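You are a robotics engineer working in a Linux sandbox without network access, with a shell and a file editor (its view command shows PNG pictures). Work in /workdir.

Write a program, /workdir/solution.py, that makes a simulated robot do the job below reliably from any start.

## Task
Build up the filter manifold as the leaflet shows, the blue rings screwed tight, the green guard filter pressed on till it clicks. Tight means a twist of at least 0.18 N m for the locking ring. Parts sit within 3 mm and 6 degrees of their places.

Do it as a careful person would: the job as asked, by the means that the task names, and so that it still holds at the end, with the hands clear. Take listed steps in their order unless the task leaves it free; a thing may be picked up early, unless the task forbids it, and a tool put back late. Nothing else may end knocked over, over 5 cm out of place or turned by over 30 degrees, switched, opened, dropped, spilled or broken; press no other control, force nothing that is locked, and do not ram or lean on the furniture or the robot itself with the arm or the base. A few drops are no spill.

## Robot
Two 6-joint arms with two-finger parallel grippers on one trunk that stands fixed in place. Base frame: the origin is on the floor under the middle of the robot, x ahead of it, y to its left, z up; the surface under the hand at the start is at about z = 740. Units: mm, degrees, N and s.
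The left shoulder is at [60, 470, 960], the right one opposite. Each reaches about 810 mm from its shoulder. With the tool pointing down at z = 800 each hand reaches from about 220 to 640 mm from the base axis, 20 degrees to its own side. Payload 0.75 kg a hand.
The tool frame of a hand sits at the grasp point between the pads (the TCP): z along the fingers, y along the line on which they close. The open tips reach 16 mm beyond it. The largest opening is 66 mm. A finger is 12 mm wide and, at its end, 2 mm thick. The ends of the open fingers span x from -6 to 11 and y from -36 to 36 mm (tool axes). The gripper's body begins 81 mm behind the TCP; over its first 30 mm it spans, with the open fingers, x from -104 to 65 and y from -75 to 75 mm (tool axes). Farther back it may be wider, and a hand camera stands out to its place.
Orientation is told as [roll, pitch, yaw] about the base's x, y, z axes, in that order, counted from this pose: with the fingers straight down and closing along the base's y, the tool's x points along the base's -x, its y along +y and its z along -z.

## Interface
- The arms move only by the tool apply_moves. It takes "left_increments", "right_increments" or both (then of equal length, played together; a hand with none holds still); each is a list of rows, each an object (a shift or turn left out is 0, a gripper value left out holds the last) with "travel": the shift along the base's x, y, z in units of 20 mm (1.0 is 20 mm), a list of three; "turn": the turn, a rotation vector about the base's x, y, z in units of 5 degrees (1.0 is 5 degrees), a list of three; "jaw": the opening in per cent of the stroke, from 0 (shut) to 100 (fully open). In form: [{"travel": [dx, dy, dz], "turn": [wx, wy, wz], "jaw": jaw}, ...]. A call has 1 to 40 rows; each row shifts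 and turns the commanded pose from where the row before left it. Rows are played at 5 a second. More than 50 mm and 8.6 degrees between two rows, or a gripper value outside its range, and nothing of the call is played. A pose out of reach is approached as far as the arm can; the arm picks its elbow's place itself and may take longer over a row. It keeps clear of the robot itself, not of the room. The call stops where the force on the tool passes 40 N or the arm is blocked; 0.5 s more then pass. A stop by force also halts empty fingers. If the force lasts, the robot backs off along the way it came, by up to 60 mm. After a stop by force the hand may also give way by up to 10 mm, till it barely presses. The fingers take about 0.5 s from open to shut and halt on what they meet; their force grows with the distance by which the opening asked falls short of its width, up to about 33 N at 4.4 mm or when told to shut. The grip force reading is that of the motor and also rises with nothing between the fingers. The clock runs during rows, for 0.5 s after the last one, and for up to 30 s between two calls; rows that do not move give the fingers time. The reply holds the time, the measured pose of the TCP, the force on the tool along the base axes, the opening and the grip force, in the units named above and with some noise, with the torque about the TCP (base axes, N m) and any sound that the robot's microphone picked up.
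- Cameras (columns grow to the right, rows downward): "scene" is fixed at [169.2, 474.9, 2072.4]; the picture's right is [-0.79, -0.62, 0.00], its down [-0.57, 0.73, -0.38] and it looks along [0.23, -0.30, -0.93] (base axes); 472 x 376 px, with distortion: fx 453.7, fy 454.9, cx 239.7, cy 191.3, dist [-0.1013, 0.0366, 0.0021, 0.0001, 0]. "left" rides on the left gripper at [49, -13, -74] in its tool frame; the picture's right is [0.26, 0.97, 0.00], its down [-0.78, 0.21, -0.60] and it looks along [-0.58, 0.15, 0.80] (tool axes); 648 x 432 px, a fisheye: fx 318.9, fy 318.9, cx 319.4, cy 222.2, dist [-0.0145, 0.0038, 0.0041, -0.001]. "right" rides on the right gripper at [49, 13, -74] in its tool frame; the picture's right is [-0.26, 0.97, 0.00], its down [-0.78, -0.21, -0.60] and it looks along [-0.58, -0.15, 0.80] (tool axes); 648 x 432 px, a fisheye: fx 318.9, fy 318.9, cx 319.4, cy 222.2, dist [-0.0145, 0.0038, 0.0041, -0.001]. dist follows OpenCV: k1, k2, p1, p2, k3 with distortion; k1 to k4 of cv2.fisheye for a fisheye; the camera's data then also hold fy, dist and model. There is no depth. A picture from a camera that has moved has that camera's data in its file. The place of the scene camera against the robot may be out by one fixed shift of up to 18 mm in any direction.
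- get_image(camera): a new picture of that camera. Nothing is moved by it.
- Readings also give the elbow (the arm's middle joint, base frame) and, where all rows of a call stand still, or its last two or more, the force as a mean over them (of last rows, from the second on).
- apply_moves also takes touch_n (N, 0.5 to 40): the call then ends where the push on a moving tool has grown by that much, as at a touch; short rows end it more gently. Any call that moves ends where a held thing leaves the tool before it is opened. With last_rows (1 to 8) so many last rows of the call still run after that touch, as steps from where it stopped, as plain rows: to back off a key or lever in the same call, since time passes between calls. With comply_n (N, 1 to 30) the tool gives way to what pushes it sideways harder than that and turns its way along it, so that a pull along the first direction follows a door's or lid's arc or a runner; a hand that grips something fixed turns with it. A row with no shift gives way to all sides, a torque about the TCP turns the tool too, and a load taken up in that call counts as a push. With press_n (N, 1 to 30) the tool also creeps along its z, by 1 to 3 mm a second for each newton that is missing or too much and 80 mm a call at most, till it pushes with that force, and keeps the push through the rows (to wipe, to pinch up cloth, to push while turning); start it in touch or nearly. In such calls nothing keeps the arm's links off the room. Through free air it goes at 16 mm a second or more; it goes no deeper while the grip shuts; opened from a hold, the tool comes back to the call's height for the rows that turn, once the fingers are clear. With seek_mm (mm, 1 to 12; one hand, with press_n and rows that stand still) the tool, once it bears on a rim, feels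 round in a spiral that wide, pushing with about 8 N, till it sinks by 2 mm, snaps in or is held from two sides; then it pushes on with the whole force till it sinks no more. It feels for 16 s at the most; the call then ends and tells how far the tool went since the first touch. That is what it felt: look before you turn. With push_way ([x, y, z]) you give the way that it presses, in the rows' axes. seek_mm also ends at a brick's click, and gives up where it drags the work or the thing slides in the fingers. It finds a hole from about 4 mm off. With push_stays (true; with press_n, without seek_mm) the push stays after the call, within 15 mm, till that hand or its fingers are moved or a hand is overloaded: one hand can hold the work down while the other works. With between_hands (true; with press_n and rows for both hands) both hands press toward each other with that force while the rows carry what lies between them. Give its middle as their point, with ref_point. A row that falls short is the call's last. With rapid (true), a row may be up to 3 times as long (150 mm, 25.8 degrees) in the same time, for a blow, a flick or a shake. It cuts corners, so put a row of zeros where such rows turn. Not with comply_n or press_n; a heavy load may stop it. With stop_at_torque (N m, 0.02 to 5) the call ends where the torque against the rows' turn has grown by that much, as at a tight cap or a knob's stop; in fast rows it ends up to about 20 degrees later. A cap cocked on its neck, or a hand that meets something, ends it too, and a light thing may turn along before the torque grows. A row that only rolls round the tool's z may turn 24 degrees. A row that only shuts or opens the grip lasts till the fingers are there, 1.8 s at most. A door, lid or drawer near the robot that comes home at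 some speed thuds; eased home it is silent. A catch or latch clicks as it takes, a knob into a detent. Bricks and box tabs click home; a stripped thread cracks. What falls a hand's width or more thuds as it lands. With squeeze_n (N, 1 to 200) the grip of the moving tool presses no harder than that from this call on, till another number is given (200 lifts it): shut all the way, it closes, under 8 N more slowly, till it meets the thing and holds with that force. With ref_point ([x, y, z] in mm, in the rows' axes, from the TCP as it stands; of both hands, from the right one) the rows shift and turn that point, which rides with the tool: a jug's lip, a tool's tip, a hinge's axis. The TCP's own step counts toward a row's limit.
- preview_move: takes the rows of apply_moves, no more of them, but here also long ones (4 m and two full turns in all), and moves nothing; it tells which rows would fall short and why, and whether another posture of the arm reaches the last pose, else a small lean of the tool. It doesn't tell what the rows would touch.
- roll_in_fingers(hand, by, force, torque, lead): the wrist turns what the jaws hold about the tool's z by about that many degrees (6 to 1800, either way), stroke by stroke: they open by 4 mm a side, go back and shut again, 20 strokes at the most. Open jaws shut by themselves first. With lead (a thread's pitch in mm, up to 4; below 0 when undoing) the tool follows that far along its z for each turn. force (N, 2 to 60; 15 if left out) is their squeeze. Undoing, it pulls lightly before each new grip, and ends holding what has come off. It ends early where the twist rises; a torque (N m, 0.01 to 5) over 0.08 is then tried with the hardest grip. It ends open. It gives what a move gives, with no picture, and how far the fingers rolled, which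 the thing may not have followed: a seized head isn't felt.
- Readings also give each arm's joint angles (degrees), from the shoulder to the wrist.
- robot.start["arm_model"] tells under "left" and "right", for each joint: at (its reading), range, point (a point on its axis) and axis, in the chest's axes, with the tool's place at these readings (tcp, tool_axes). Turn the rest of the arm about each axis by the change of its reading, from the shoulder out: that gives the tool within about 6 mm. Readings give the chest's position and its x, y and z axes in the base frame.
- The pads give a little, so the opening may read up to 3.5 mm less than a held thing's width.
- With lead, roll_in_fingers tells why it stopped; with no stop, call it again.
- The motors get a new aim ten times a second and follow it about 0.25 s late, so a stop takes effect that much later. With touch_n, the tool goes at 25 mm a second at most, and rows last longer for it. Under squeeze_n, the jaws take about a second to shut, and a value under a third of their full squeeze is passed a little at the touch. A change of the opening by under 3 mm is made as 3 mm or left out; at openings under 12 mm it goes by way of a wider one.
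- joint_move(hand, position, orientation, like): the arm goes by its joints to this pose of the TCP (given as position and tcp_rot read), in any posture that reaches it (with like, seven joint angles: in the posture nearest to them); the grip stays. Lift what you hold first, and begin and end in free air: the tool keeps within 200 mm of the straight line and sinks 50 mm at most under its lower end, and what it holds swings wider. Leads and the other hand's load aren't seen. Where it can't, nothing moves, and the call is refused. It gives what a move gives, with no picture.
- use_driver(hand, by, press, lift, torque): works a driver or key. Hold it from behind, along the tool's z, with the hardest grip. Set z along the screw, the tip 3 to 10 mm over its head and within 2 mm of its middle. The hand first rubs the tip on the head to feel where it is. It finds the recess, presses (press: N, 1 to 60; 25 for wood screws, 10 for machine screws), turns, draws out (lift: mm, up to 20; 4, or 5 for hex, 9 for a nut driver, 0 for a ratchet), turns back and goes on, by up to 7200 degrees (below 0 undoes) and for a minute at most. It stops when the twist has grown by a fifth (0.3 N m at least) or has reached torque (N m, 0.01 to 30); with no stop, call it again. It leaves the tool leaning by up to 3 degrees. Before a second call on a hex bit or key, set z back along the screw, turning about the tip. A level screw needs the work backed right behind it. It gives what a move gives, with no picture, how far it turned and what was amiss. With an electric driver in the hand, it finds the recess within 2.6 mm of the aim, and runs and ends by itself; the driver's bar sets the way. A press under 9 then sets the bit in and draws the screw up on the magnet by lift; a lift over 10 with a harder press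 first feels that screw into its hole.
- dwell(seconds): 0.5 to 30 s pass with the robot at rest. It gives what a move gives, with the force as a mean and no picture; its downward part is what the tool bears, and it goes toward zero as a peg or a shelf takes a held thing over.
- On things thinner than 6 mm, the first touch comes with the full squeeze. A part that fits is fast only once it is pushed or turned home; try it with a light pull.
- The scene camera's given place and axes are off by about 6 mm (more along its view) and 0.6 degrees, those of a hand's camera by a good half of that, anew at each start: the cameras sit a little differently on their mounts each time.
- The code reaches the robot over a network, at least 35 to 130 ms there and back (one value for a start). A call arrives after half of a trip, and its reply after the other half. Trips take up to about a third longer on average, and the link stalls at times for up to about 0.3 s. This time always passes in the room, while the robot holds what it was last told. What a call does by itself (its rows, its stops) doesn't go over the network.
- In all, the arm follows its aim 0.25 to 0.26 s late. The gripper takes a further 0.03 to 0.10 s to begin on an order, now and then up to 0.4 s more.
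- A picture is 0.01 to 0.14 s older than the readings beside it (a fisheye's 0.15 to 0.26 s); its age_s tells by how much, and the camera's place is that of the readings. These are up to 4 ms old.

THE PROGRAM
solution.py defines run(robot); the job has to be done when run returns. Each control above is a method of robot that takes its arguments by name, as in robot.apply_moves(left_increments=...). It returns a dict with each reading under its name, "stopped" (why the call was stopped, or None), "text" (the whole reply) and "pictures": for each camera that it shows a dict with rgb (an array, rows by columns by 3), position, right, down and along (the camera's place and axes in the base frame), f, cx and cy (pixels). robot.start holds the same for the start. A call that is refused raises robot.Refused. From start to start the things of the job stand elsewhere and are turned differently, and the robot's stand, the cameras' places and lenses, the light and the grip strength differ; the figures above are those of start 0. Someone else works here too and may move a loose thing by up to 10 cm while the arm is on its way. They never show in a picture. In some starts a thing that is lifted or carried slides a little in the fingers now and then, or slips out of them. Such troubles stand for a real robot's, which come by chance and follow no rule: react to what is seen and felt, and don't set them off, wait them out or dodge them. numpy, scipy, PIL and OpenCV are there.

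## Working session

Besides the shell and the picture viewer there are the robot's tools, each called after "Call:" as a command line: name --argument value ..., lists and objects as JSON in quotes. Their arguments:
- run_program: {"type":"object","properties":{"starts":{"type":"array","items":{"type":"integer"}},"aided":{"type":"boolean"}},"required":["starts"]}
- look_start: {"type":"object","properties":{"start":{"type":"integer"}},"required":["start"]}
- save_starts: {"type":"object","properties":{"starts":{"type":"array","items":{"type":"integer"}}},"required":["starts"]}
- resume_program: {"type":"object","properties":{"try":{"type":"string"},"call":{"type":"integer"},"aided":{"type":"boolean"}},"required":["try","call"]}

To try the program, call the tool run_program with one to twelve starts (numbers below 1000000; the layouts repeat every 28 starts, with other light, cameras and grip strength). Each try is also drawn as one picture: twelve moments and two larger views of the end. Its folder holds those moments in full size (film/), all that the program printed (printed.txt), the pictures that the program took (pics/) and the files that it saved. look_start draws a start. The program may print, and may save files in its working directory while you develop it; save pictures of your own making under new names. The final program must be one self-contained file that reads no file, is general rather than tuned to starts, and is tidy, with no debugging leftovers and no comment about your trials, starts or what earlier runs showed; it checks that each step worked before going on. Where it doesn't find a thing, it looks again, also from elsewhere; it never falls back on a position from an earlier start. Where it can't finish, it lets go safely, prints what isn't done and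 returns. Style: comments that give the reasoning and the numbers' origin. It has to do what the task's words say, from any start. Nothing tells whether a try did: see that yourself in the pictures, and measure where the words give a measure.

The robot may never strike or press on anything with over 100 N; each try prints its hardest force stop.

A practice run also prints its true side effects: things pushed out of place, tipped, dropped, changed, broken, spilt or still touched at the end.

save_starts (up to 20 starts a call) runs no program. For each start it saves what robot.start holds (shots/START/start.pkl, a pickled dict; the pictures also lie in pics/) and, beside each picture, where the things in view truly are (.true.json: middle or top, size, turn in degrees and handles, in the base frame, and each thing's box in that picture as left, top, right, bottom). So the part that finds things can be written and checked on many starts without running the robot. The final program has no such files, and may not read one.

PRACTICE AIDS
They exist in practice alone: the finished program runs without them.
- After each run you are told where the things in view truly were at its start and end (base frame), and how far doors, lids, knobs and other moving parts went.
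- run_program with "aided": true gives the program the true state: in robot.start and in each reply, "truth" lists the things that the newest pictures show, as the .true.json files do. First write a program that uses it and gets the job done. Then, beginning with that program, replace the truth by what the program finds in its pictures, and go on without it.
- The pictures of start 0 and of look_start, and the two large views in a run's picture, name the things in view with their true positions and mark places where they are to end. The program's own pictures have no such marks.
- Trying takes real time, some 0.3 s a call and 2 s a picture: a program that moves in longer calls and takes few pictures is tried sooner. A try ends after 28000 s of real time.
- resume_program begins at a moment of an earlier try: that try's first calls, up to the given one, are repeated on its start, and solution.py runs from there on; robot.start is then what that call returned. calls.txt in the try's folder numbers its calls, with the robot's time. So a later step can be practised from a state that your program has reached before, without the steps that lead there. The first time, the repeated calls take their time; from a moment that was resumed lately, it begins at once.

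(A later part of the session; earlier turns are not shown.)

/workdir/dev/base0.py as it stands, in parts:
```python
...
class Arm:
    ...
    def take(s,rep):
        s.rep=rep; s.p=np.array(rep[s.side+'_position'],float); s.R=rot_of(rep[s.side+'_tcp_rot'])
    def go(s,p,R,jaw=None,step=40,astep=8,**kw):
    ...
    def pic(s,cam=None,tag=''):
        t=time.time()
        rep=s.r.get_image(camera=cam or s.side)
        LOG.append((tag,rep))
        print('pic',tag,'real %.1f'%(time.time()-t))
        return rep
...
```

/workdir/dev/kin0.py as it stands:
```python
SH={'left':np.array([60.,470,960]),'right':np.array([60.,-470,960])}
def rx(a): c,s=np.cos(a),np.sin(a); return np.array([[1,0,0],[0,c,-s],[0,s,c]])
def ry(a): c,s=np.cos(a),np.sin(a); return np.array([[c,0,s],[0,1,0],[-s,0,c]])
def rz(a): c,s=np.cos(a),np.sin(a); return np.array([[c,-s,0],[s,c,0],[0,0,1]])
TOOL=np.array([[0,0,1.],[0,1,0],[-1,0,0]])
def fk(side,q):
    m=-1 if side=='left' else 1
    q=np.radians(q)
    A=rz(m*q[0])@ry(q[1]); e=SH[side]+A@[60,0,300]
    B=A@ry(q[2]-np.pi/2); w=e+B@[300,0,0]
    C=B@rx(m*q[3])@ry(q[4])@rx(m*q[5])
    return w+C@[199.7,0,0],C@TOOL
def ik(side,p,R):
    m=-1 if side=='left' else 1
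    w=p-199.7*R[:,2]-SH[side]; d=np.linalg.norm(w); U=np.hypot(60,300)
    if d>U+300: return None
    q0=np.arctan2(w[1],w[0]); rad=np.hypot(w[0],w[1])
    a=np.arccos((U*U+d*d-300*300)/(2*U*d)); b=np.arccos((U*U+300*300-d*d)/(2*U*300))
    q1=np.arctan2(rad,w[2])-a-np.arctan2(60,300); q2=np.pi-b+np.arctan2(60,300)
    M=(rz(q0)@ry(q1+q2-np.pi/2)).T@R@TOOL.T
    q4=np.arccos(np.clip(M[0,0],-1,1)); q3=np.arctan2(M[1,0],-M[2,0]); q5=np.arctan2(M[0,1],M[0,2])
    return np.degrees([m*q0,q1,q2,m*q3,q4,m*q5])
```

View /tmp/m0.png

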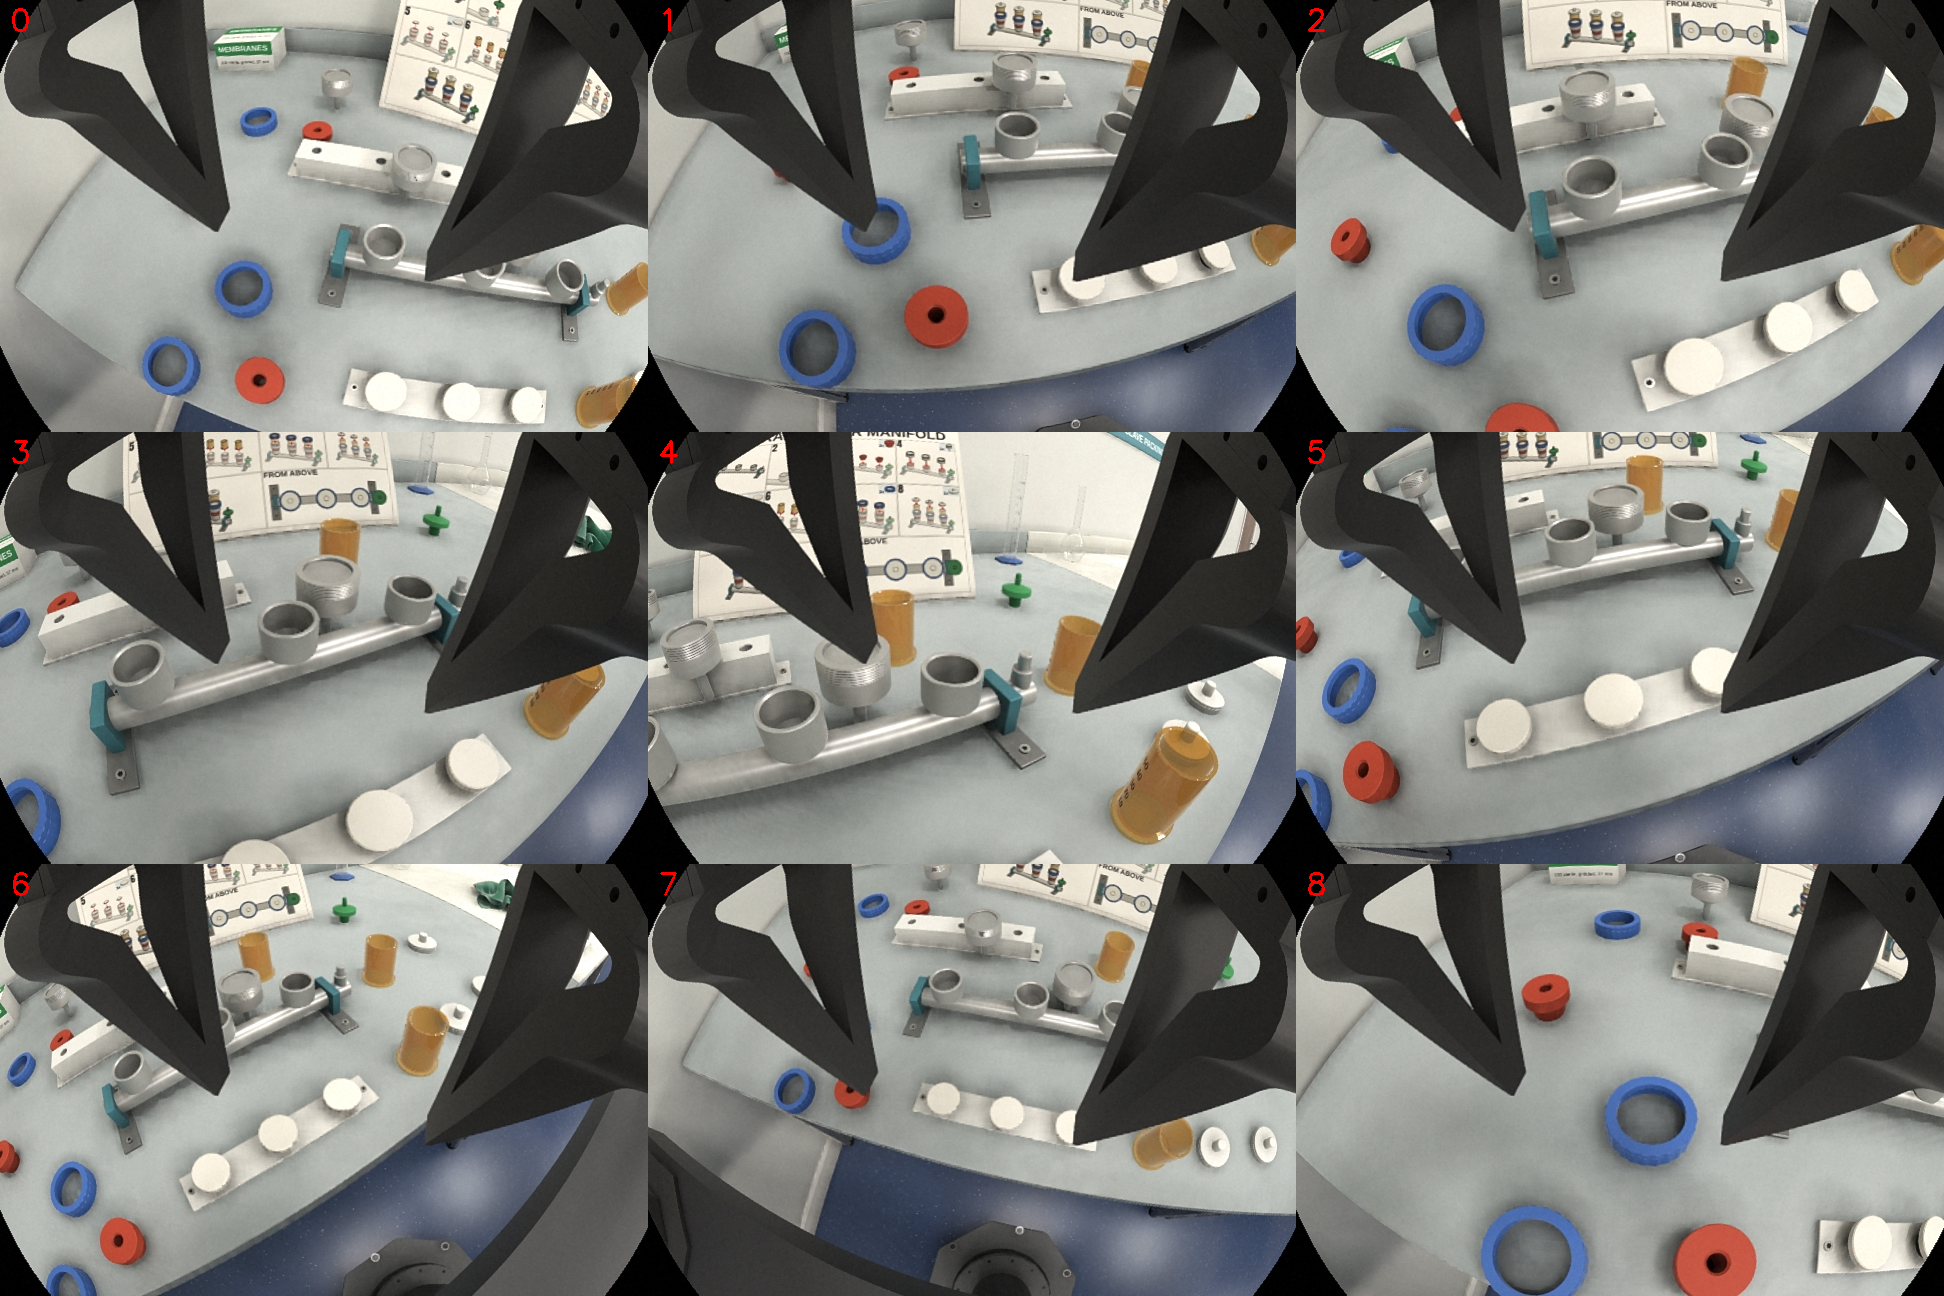

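View /tmp/m1.png

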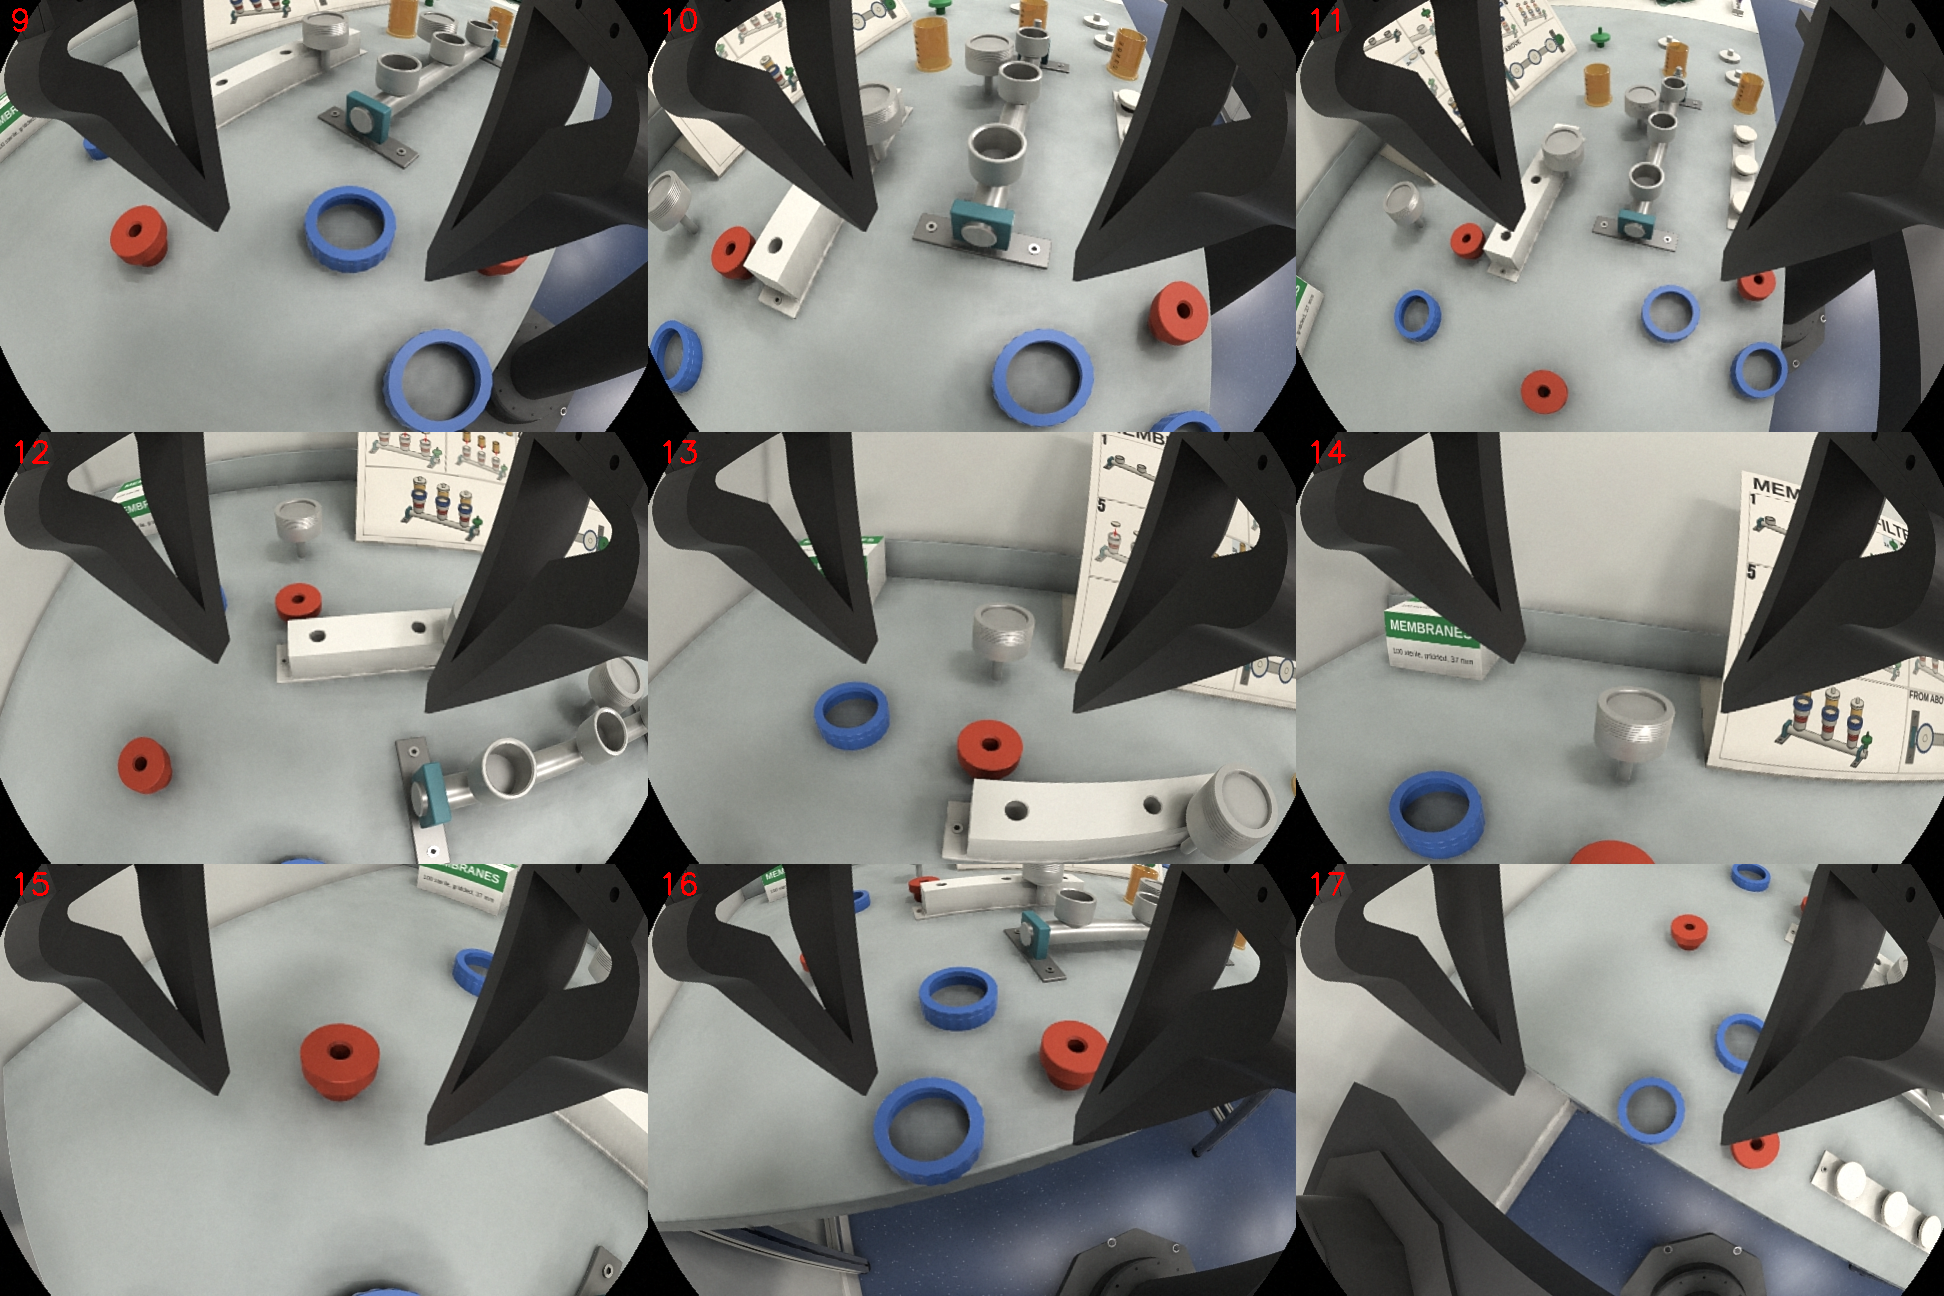

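View /tmp/m3.png

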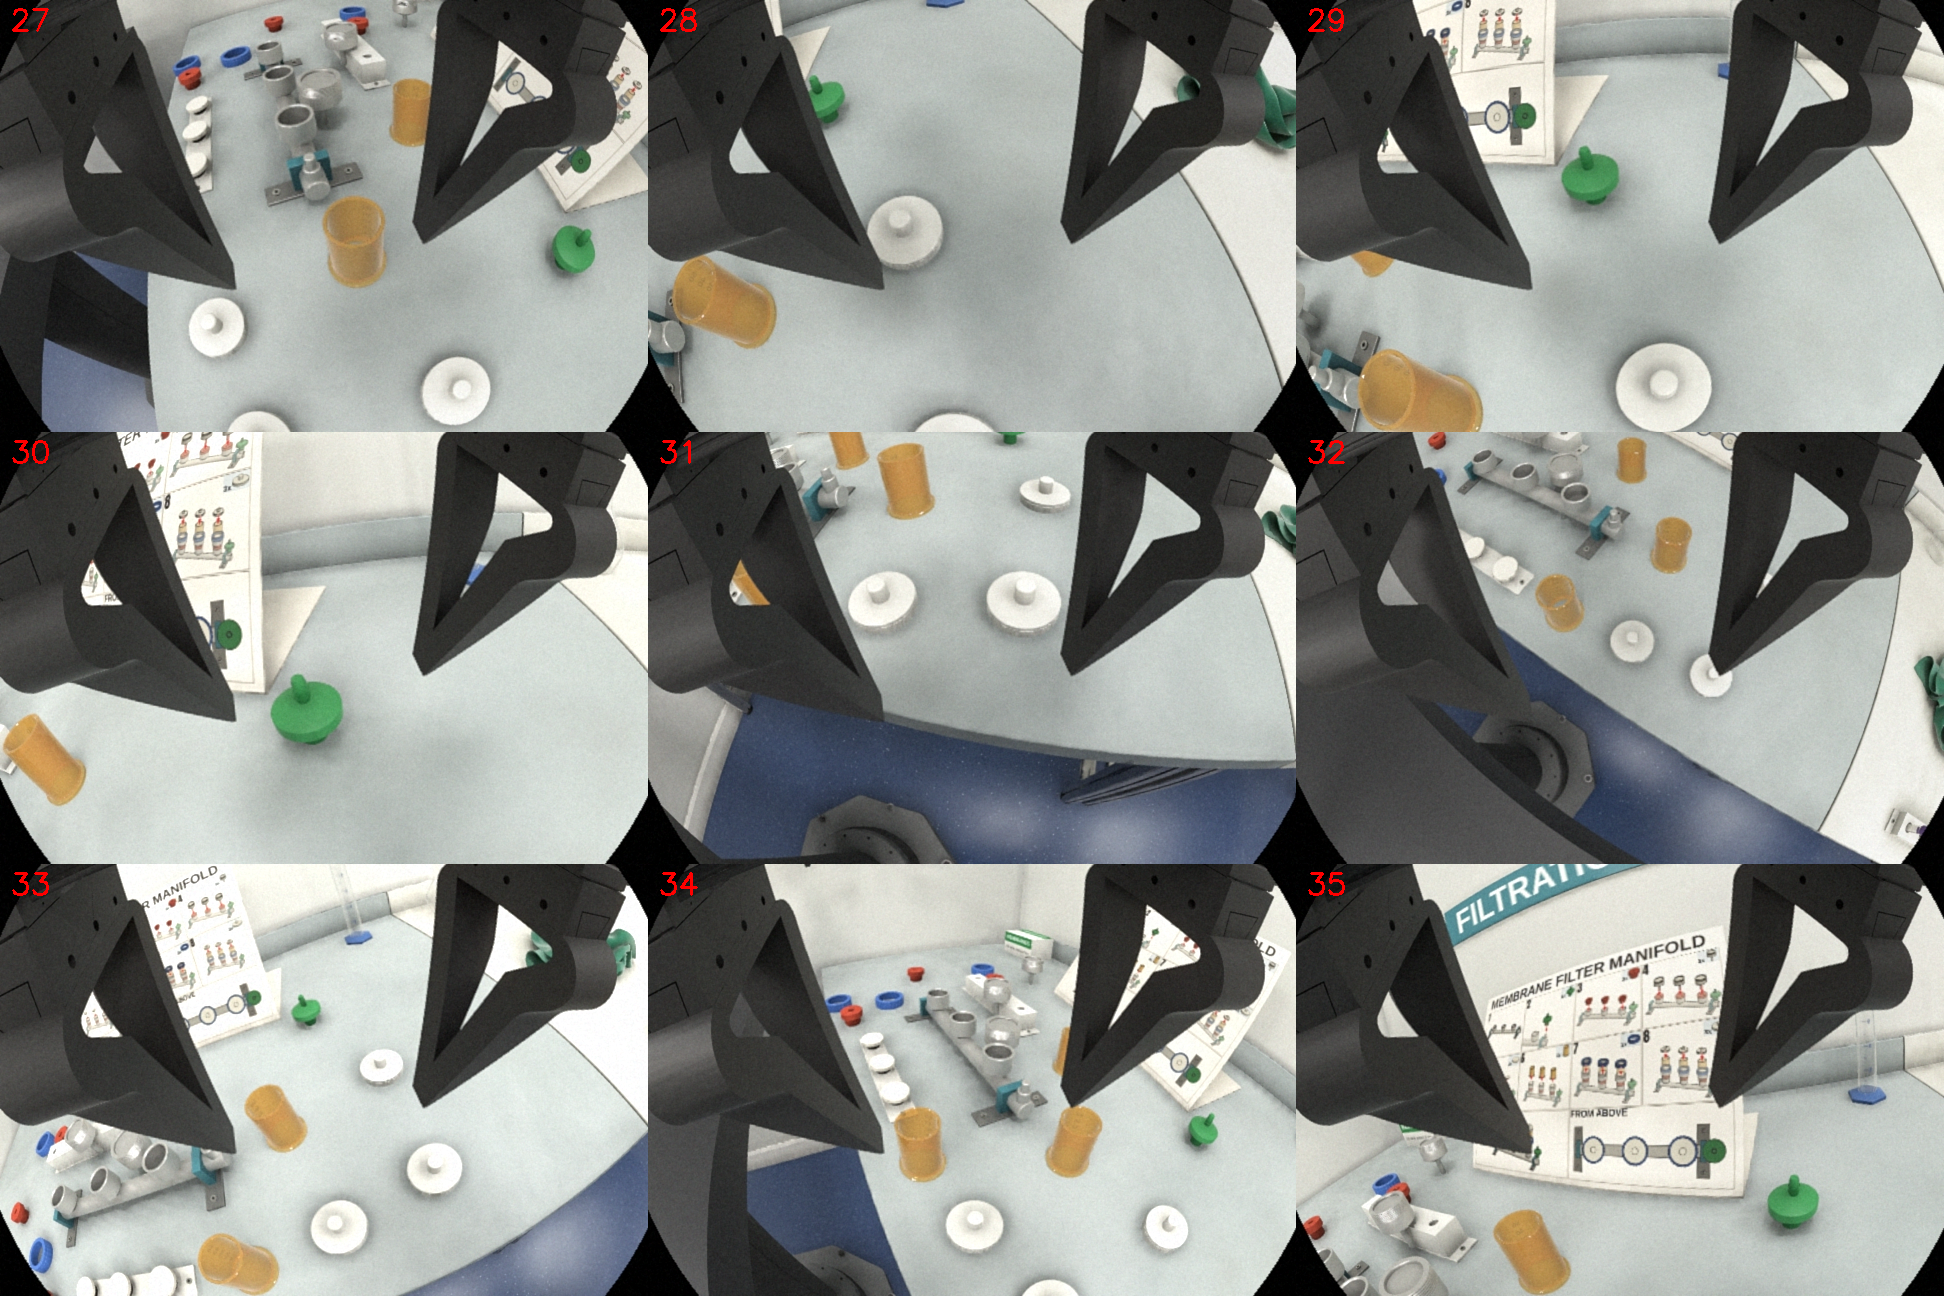

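```bash
cd /workdir/runs/006_start0; python3 - <<'E'
import pickle,cv2,numpy as np
L=pickle.load(open('log.pkl','rb'))
def crop(i,x,y,h=60,s=4):
    side=L[i][0]; im=L[i][2]['pictures'][side]['rgb'][::-1,::-1,::-1]
    x%=648;y%=432
    im=cv2.copyMakeBorder(im,100,100,100,100,0)
    return cv2.resize(im[y+100-h:y+100+h,x+100-h:x+100+h],(480,480),interpolation=cv2.INTER_CUBIC)
c=[crop(15,340,1060),crop(16,1073,1055),crop(16,928,1130,65),crop(14,1634,735),crop(4,853,675),crop(4,1012,685,50),crop(4,1165,780,70),crop(30,307,710,50),crop(31,1023,600),crop(31,1045,495,40),crop(4,1016,590,30),crop(2,1787,327,50)]
cv2.imwrite('/tmp/a.png',np.vstack([np.hstack(c[j:j+4]) for j in (0,4,8)]))
E
```

```text
(no output)
```

View /tmp/a.png

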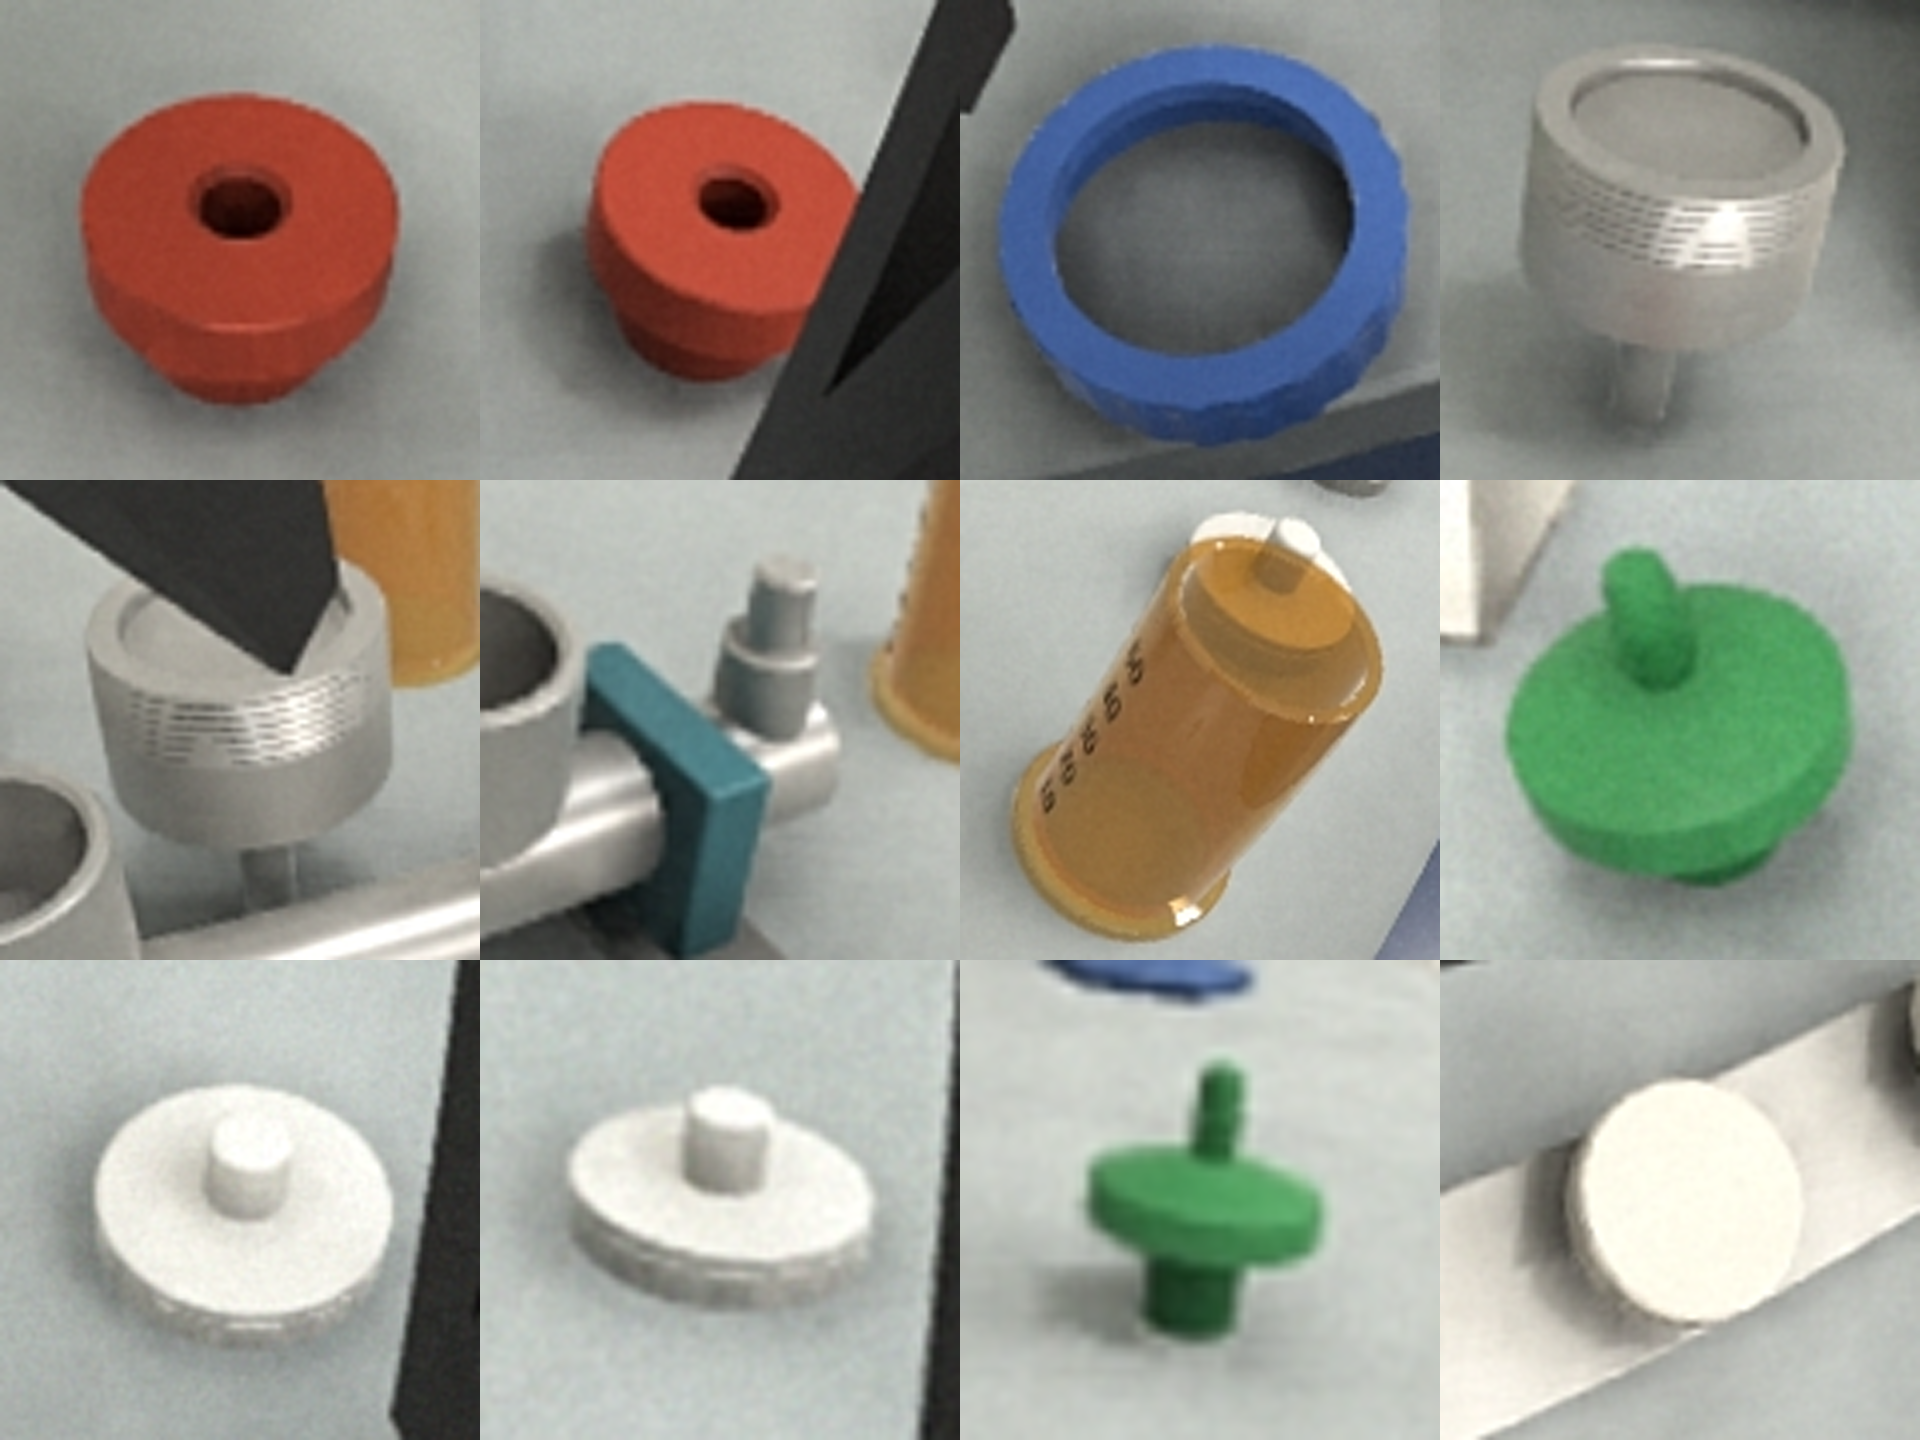

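```bash
cd /workdir && cat > dev/off.py <<'E'
# offline bundle adjustment: profiles, places, camera poses
import sys; sys.path.insert(0,'/workdir/dev')
exec(open('/workdir/dev/base0.py').read()); exec(open('/workdir/dev/kin0.py').read())
class View:
    def __init__(s,pic):
        s.pic=pic; s.rgb=pic['rgb']; s.img=cv2.GaussianBlur(s.rgb.astype(np.float32),(0,0),0.7)
        s.c=np.array(pic['position'],float); M=np.array([pic['right'],pic['down'],pic['along']]).T
        u,_,vt=np.linalg.svd(M); s.R=u@vt; s.c0=s.c.copy(); s.R0=s.R.copy()
        s.k=np.array(pic['dist']); s.f=np.array([pic['f'],pic['fy']]); s.o=np.array([pic['cx'],pic['cy']])
        g=cv2.GaussianBlur(s.rgb,(0,0),1.5).astype(int); dark=((g.max(2)<88)&(g.max(2)-g.min(2)<16)).astype(np.uint8)
        dark=cv2.morphologyEx(dark,cv2.MORPH_OPEN,np.ones((5,5)))
        n,lab=cv2.connectedComponents(dark); keep=set(lab[-1])|set(lab[:,0])|set(lab[:,-1])|set(lab[0]); keep.discard(0)
        s.mask=cv2.dilate(np.isin(lab,list(keep)).astype(np.uint8),np.ones((11,11)))
    def pc(s,Q):
        r=np.hypot(Q[...,0],Q[...,1])+1e-9; t=np.arctan2(r,Q[...,2]); t2=t*t; k=s.k
        d=t*(1+t2*(k[0]+t2*(k[1]+t2*(k[2]+t2*k[3]))))
        return Q[...,:2]*(d/r)[...,None]*s.f+s.o
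    def proj(s,P): return s.pc((P-s.c)@s.R)
    def jac(s,P):
        Q=(P-s.c)@s.R; u=s.pc(Q)
        J=np.stack([(s.pc(Q+e*.01)-u)/.01 for e in np.eye(3)],-1)
        return u,J@s.R.T
    def ray(s,uv):
        d=(np.asarray(uv,float)-s.o)/s.f; r=np.linalg.norm(d,axis=-1)+1e-12; t=r.copy(); k=s.k
        for _ in range(6): t2=t*t; t=r/(1+t2*(k[0]+t2*(k[1]+t2*(k[2]+t2*k[3]))))
        return np.concatenate([d*(np.sin(t)/r)[...,None],np.cos(t)[...,None]],-1)@s.R.T
    def on(s,uv,z):
        d=s.ray(uv); return s.c+d*((z-s.c[2])/d[...,2])[...,None]
P=dict(b_R=21,b_r=16,b_r0=15,b_z=18,b_H=28,b_h=5,b_hc=6.3,
 r_R=29.5,r_i=22.5,r_H=17,r_l=14,r_I=25.5,
 h_R=25,h_i=19,h_H=66,h_f=63,h_z=38,h_s=4.5,h_c=30,
 d_R=18,d_H=6,f_R=22,f_i=20,f_F=24.5,f_z=3,f_H=62,
 l_R=25,l_z=11,l_k=7,l_H=25,g_s=8,g_z0=16,g_R=20,g_z1=23,g_z2=27,g_t=4,g_H=44,
 c_R=21,c_i=17,c_H=55,c_z=33,n_r=5,n_H=65,n_z=52,n_R=7.5,n_z0=38,k_r=6.5)
SHAPES={'bung':[('b_h',0),('b_r0',0),('b_r','b_z'),('b_R','b_z'),('b_R','b_H'),('b_hc','b_H'),('b_h',26.5)],
'ring':[('r_I',0),('r_R',0),('r_R','r_H'),('r_i','r_H'),('r_i','r_l'),('r_I','r_l')],
'head':[(0,0),('h_s',0),('h_s','h_c'),('h_R','h_z'),('h_R','h_H'),('h_i','h_H'),('h_i','h_f'),(0,'h_f')],
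'frit':[(0,0),('d_R',0),('d_R','d_H'),(0,'d_H')],
'funnel':[('f_i',0),('f_F',0),('f_F','f_z'),('f_R','f_z'),('f_R','f_H'),('f_i','f_H')],
'lid':[(0,0),('l_R',0),('l_R','l_z'),('l_k','l_z'),('l_k','l_H'),(0,'l_H')],
'guard':[(0,0),('g_s',0),('g_s','g_z0'),('g_R','g_z0'),('g_R','g_z1'),('g_t','g_z2'),('g_t','g_H'),(0,'g_H')],
'cup':[(0,'c_z'),('c_R','c_z'),('c_R','c_H'),('c_i','c_H'),('c_i',36),(0,36)],
'nipple':[(0,'n_z0'),('n_R','n_z0'),('n_R','n_z'),('n_r','n_z'),('n_r','n_H'),(0,'n_H')],
'hole':[(0,-.1),('k_r',-.1),('k_r',0),(0,0)]}
SKIP={'bung':[0,6],'funnel':[0,3],'cup':[4],'nipple':[1],'guard':[5],'hole':[1]}
def prof(kind): return np.array([[P[a] if isinstance(a,str) else a for a in v] for v in SHAPES[kind]],float)
def raster(kind):
    pr=prof(kind); im=np.zeros((400,200),np.uint8); cv2.fillPoly(im,[np.round((pr+[0,5])*4*16).astype(np.int32)],1,shift=4)
    return cv2.erode(np.hstack([im[:,:0:-1],im]),np.ones((3,3)))[:,199:]
def basis(a):
    e=np.cross(a,[0,1,0] if abs(a[1])<.9 else [1,0,0]); e/=np.linalg.norm(e); return np.array([e,np.cross(a,e),a]).T
def blocked(o,X,c,ras):
    B=basis(o['a']); x=(X-o['p'])@B; cc=(c-o['p'])@B; d=cc-x; n=np.linalg.norm(d,axis=1); d/=n[:,None]
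    t0=((np.array([0,0,35])-x)*d).sum(1); t=np.clip(t0[:,None]+np.linspace(-50,50,101),.8,n[:,None])
    q=x[:,None]+d[:,None]*t[...,None]; r=(np.hypot(q[...,0],q[...,1])*4+.5).astype(int); z=((q[...,2]+5)*4+.5).astype(int)
    ok=(r<200)&(z>=0)&(z<400); return (ras[o['k']][np.clip(z,0,399),np.clip(r,0,199)]*ok).any(1)
def points(o,v):
    pr=prof(o['k']); B=basis(o['a']); c=(v.c-o['p'])@B; rho=np.hypot(*c[:2]); az=np.arctan2(c[1],c[0]); D=np.linalg.norm(c-[0,0,20]); out=[]
    for i,(r,z) in enumerate(pr):
        if r>0 and i not in SKIP.get(o['k'],[]):
            n=int(np.clip(r*6.28*319/D/4,10,90)); out+=[(i,i,0,ph,0) for ph in np.arange(n)*2*np.pi/n]
        j=(i+1)%len(pr); dr,dz=pr[j]-pr[i]
        if dz>2 and r>0:
            cs=(dz*r-dr*(z-c[2]))/(dz*rho); n=max(1,int(np.hypot(dr,dz)*319/D/5))
            if abs(cs)<1: out+=[(i,j,(t+.5)/n,az+sg*np.arccos(cs),1) for t in range(n) for sg in(-1,1)]
    A=np.array(out); i=A[:,0].astype(int); j=A[:,1].astype(int); t=A[:,2:3]; rz_=pr[i]*(1-t)+pr[j]*t; er=np.c_[np.cos(A[:,3]),np.sin(A[:,3]),0*A[:,3]]
    X=er*rz_[:,:1]+np.outer(rz_[:,1],[0,0,1]); d=pr[j]-pr[i]
    T=np.where(A[:,4:5]>0,er*d[:,:1]+np.outer(d[:,1],[0,0,1]),np.cross([0,0,1],er))
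    return X@B.T+o['p'],T@B.T,er@B.T,i,j,t[:,0]
def measure(v,o,objs,ras,L):
    X,T,er,i,j,t=points(o,v); u,J=v.jac(X)
    ok=(u[:,0]>8)&(u[:,0]<640)&(u[:,1]>8)&(u[:,1]<424)
    if ok.sum()<10: return None
    ok&=v.mask[np.clip(u[:,1],0,431).astype(int),np.clip(u[:,0],0,647).astype(int)]==0
    dm=(o['p']+o['a']*20-v.c); dm/=np.linalg.norm(dm)
    for b in objs:
        w=b['p']+b['a']*30-v.c
        if b['k']!='hole' and np.linalg.norm(w-dm*(w@dm))<90 and ok.any() and not(b is o and o['k']=='funnel' and 0): ok[ok]=~blocked(b,X[ok],v.c,ras)
    if ok.sum()<10: return None
    X,T,er,i,j,t,u,J=[a[ok] for a in (X,T,er,i,j,t,u,J)]
    tt=np.einsum('nij,nj->ni',J,T); n=np.c_[-tt[:,1],tt[:,0]]; n/=np.linalg.norm(n,axis=1)[:,None]
    s=np.arange(-L-1,L+1.01,.5); q=(u[:,None]+n[:,None]*s[None,:,None]).astype(np.float32)
    pf=cv2.remap(v.img,q[...,0],q[...,1],cv2.INTER_CUBIC); g=np.linalg.norm(pf[:,2:]-pf[:,:-2],axis=2); s=s[1:-1]
    w=g*np.exp(-.5*(s/(L*.8))**2); w[:,1:-1]*=(g[:,1:-1]>=g[:,2:])&(g[:,1:-1]>=g[:,:-2]); k=w[:,1:-1].argmax(1)+1; a=np.arange(len(k))
    g0,g1,g2=g[a,k-1],g[a,k],g[a,k+1]; d=s[k]+.25*(g2-g0)/np.maximum(2*g1-g0-g2,1e-3)
    wt=np.clip((g1-3)/10,0,1)*(w[a,k]>0)
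    return dict(X=X,u=u,n=n,d=d,w=wt,G=np.einsum('ni,nij->nj',n,J),er=er,i=i,j=j,t=t)
def draw(v,objs,s=2):
    ras={k:raster(k) for k in SHAPES}; im=cv2.resize(v.rgb[...,::-1],None,fx=s,fy=s,interpolation=cv2.INTER_CUBIC)
    for o in objs:
        m=measure(v,o,objs,ras,2)
        if m:
            for u in m['u']: cv2.circle(im,tuple(np.round(((u+.5)*s-.5)*16).astype(int)),12,(0,255,255) if o['k'] not in('lid','frit','funnel') else (255,0,255),-1,shift=4)
    return im[::-1,::-1].copy()
def ba(views,objs,L,free=(),fixcam=False,sig=1.,verbose=True):
    ras={k:raster(k) for k in SHAPES}; free=list(free); nv,no=len(views),len(objs); N=6*nv+6*no+len(free); H=np.zeros((N,N)); b=np.zeros(N); res={}
    for a,v in enumerate(views):
        v.n=0
        for k,o in enumerate(objs):
            if np.linalg.norm(o['p']-v.c)>520: continue
            m=measure(v,o,objs,ras,L)
            if m is None: continue
            G=m['G']; w=m['w']/(1+(m['d']/sig)**2)**2; S=np.zeros((len(G),len(free))); sh=SHAPES[o['k']]; v.n+=w.sum()
            for idx,f in ((m['i'],1-m['t']),(m['j'],m['t'])):
                for vi,(ra,za) in enumerate(sh):
                    if ra in free: S[:,free.index(ra)]+=(idx==vi)*f*(G*m['er']).sum(1)
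                    if za in free: S[:,free.index(za)]+=(idx==vi)*f*(G@o['a'])
            A=np.c_[-G,-np.cross(m['X']-v.c,G),G,np.cross(m['X']-o['p'],G),S]
            ix=np.r_[6*a+np.arange(6),6*nv+6*k+np.arange(6),6*nv+6*no+np.arange(len(free))].astype(int)
            H[np.ix_(ix,ix)]+=A.T@(A*w[:,None]); b[ix]+=A.T@(w*m['d']); res.setdefault(o['k'],[]).append(m['d'][m['w']>.5])
    for a,v in enumerate(views): 
        ix=6*a+np.arange(6); H[ix,ix]+=np.r_[[.02]*3,[500]*3]*(1e9 if fixcam else 1)
    for k,o in enumerate(objs):
        ix=6*nv+6*k+np.arange(6); w=np.r_[o.get('w',[1e-2,1e-2,1e5]),[o.get('wa',1e10)]*3]; H[ix,ix]+=w; b[ix[:3]]+=w[:3]*(o['p0']-o['p'])
    ix=np.arange(N-len(free),N); H[ix,ix]+=3
    x=np.linalg.solve(H,b)
    for a,v in enumerate(views): v.c=v.c+x[6*a:6*a+3]; v.R=Rot.from_rotvec(x[6*a+3:6*a+6]).as_matrix()@v.R
    for k,o in enumerate(objs): y=x[6*nv+6*k:][:6]; o['p']=o['p']+y[:3]; o['a']=Rot.from_rotvec(y[3:]).as_matrix()@o['a']
    for f,d in zip(free,x[6*nv+6*no:]): P[f]+=d
    if verbose: print(L,{k:round(float(np.median(np.abs(np.concatenate(r)))),2) for k,r in res.items()})
def obj(k,p,**kw): return dict(k=k,p=np.array(p,float),p0=np.array(p,float),a=np.array([0,0,1.]),**kw)
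NAMES={'rubber bung':'bung','filter head':'head','frit disc':'frit','filter funnel':'funnel','funnel lid':'lid','locking ring':'ring'}
E
cat > /tmp/t.py <<'E'
exec(open('/workdir/dev/off.py').read())
L=pickle.load(open('/workdir/runs/006_start0/log.pkl','rb'))
V=[View(r['pictures'][s]) for s,rep,r,cp,cR in L]
tr={(t['name'],tuple(t['centre'])):t for e in L for t in e[2]['truth']}
print(sorted(tr))
objs=[obj(NAMES[t['name']],t['centre'][:2]+[t['foot_top_z'][0]]) for t in tr.values()]
cv2.imwrite('/tmp/a.png',np.vstack([np.hstack([draw(V[i],objs,1.5) for i in r]) for r in ([0,10],[27,34])]))
E
python3 /tmp/t.py
```

```text
[('filter funnel', (361.0, -78.0, 771.0)), ('filter funnel', (502.0, -143.0, 771.0)), ('filter funnel', (615.0, -9.0, 771.0)), ('filter head', (528.0, 48.0, 773.0)), ('filter head', (596.0, 177.0, 779.0)), ('filter head', (770.0, 306.0, 773.0)), ('frit disc', (364.0, 25.0, 757.0)), ('frit disc', (364.0, 95.0, 757.0)), ('frit disc', (364.0, 165.0, 757.0)), ('funnel lid', (375.0, -168.0, 752.0)), ('funnel lid', (391.0, -267.0, 752.0)), ('funnel lid', (534.0, -273.0, 752.0)), ('locking ring', (430.0, 322.0, 748.0)), ('rubber bung', (346.0, 271.0, 754.0)), ('rubber bung', (523.0, 434.0, 754.0)), ('rubber bung', (670.0, 311.0, 754.0))]
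```

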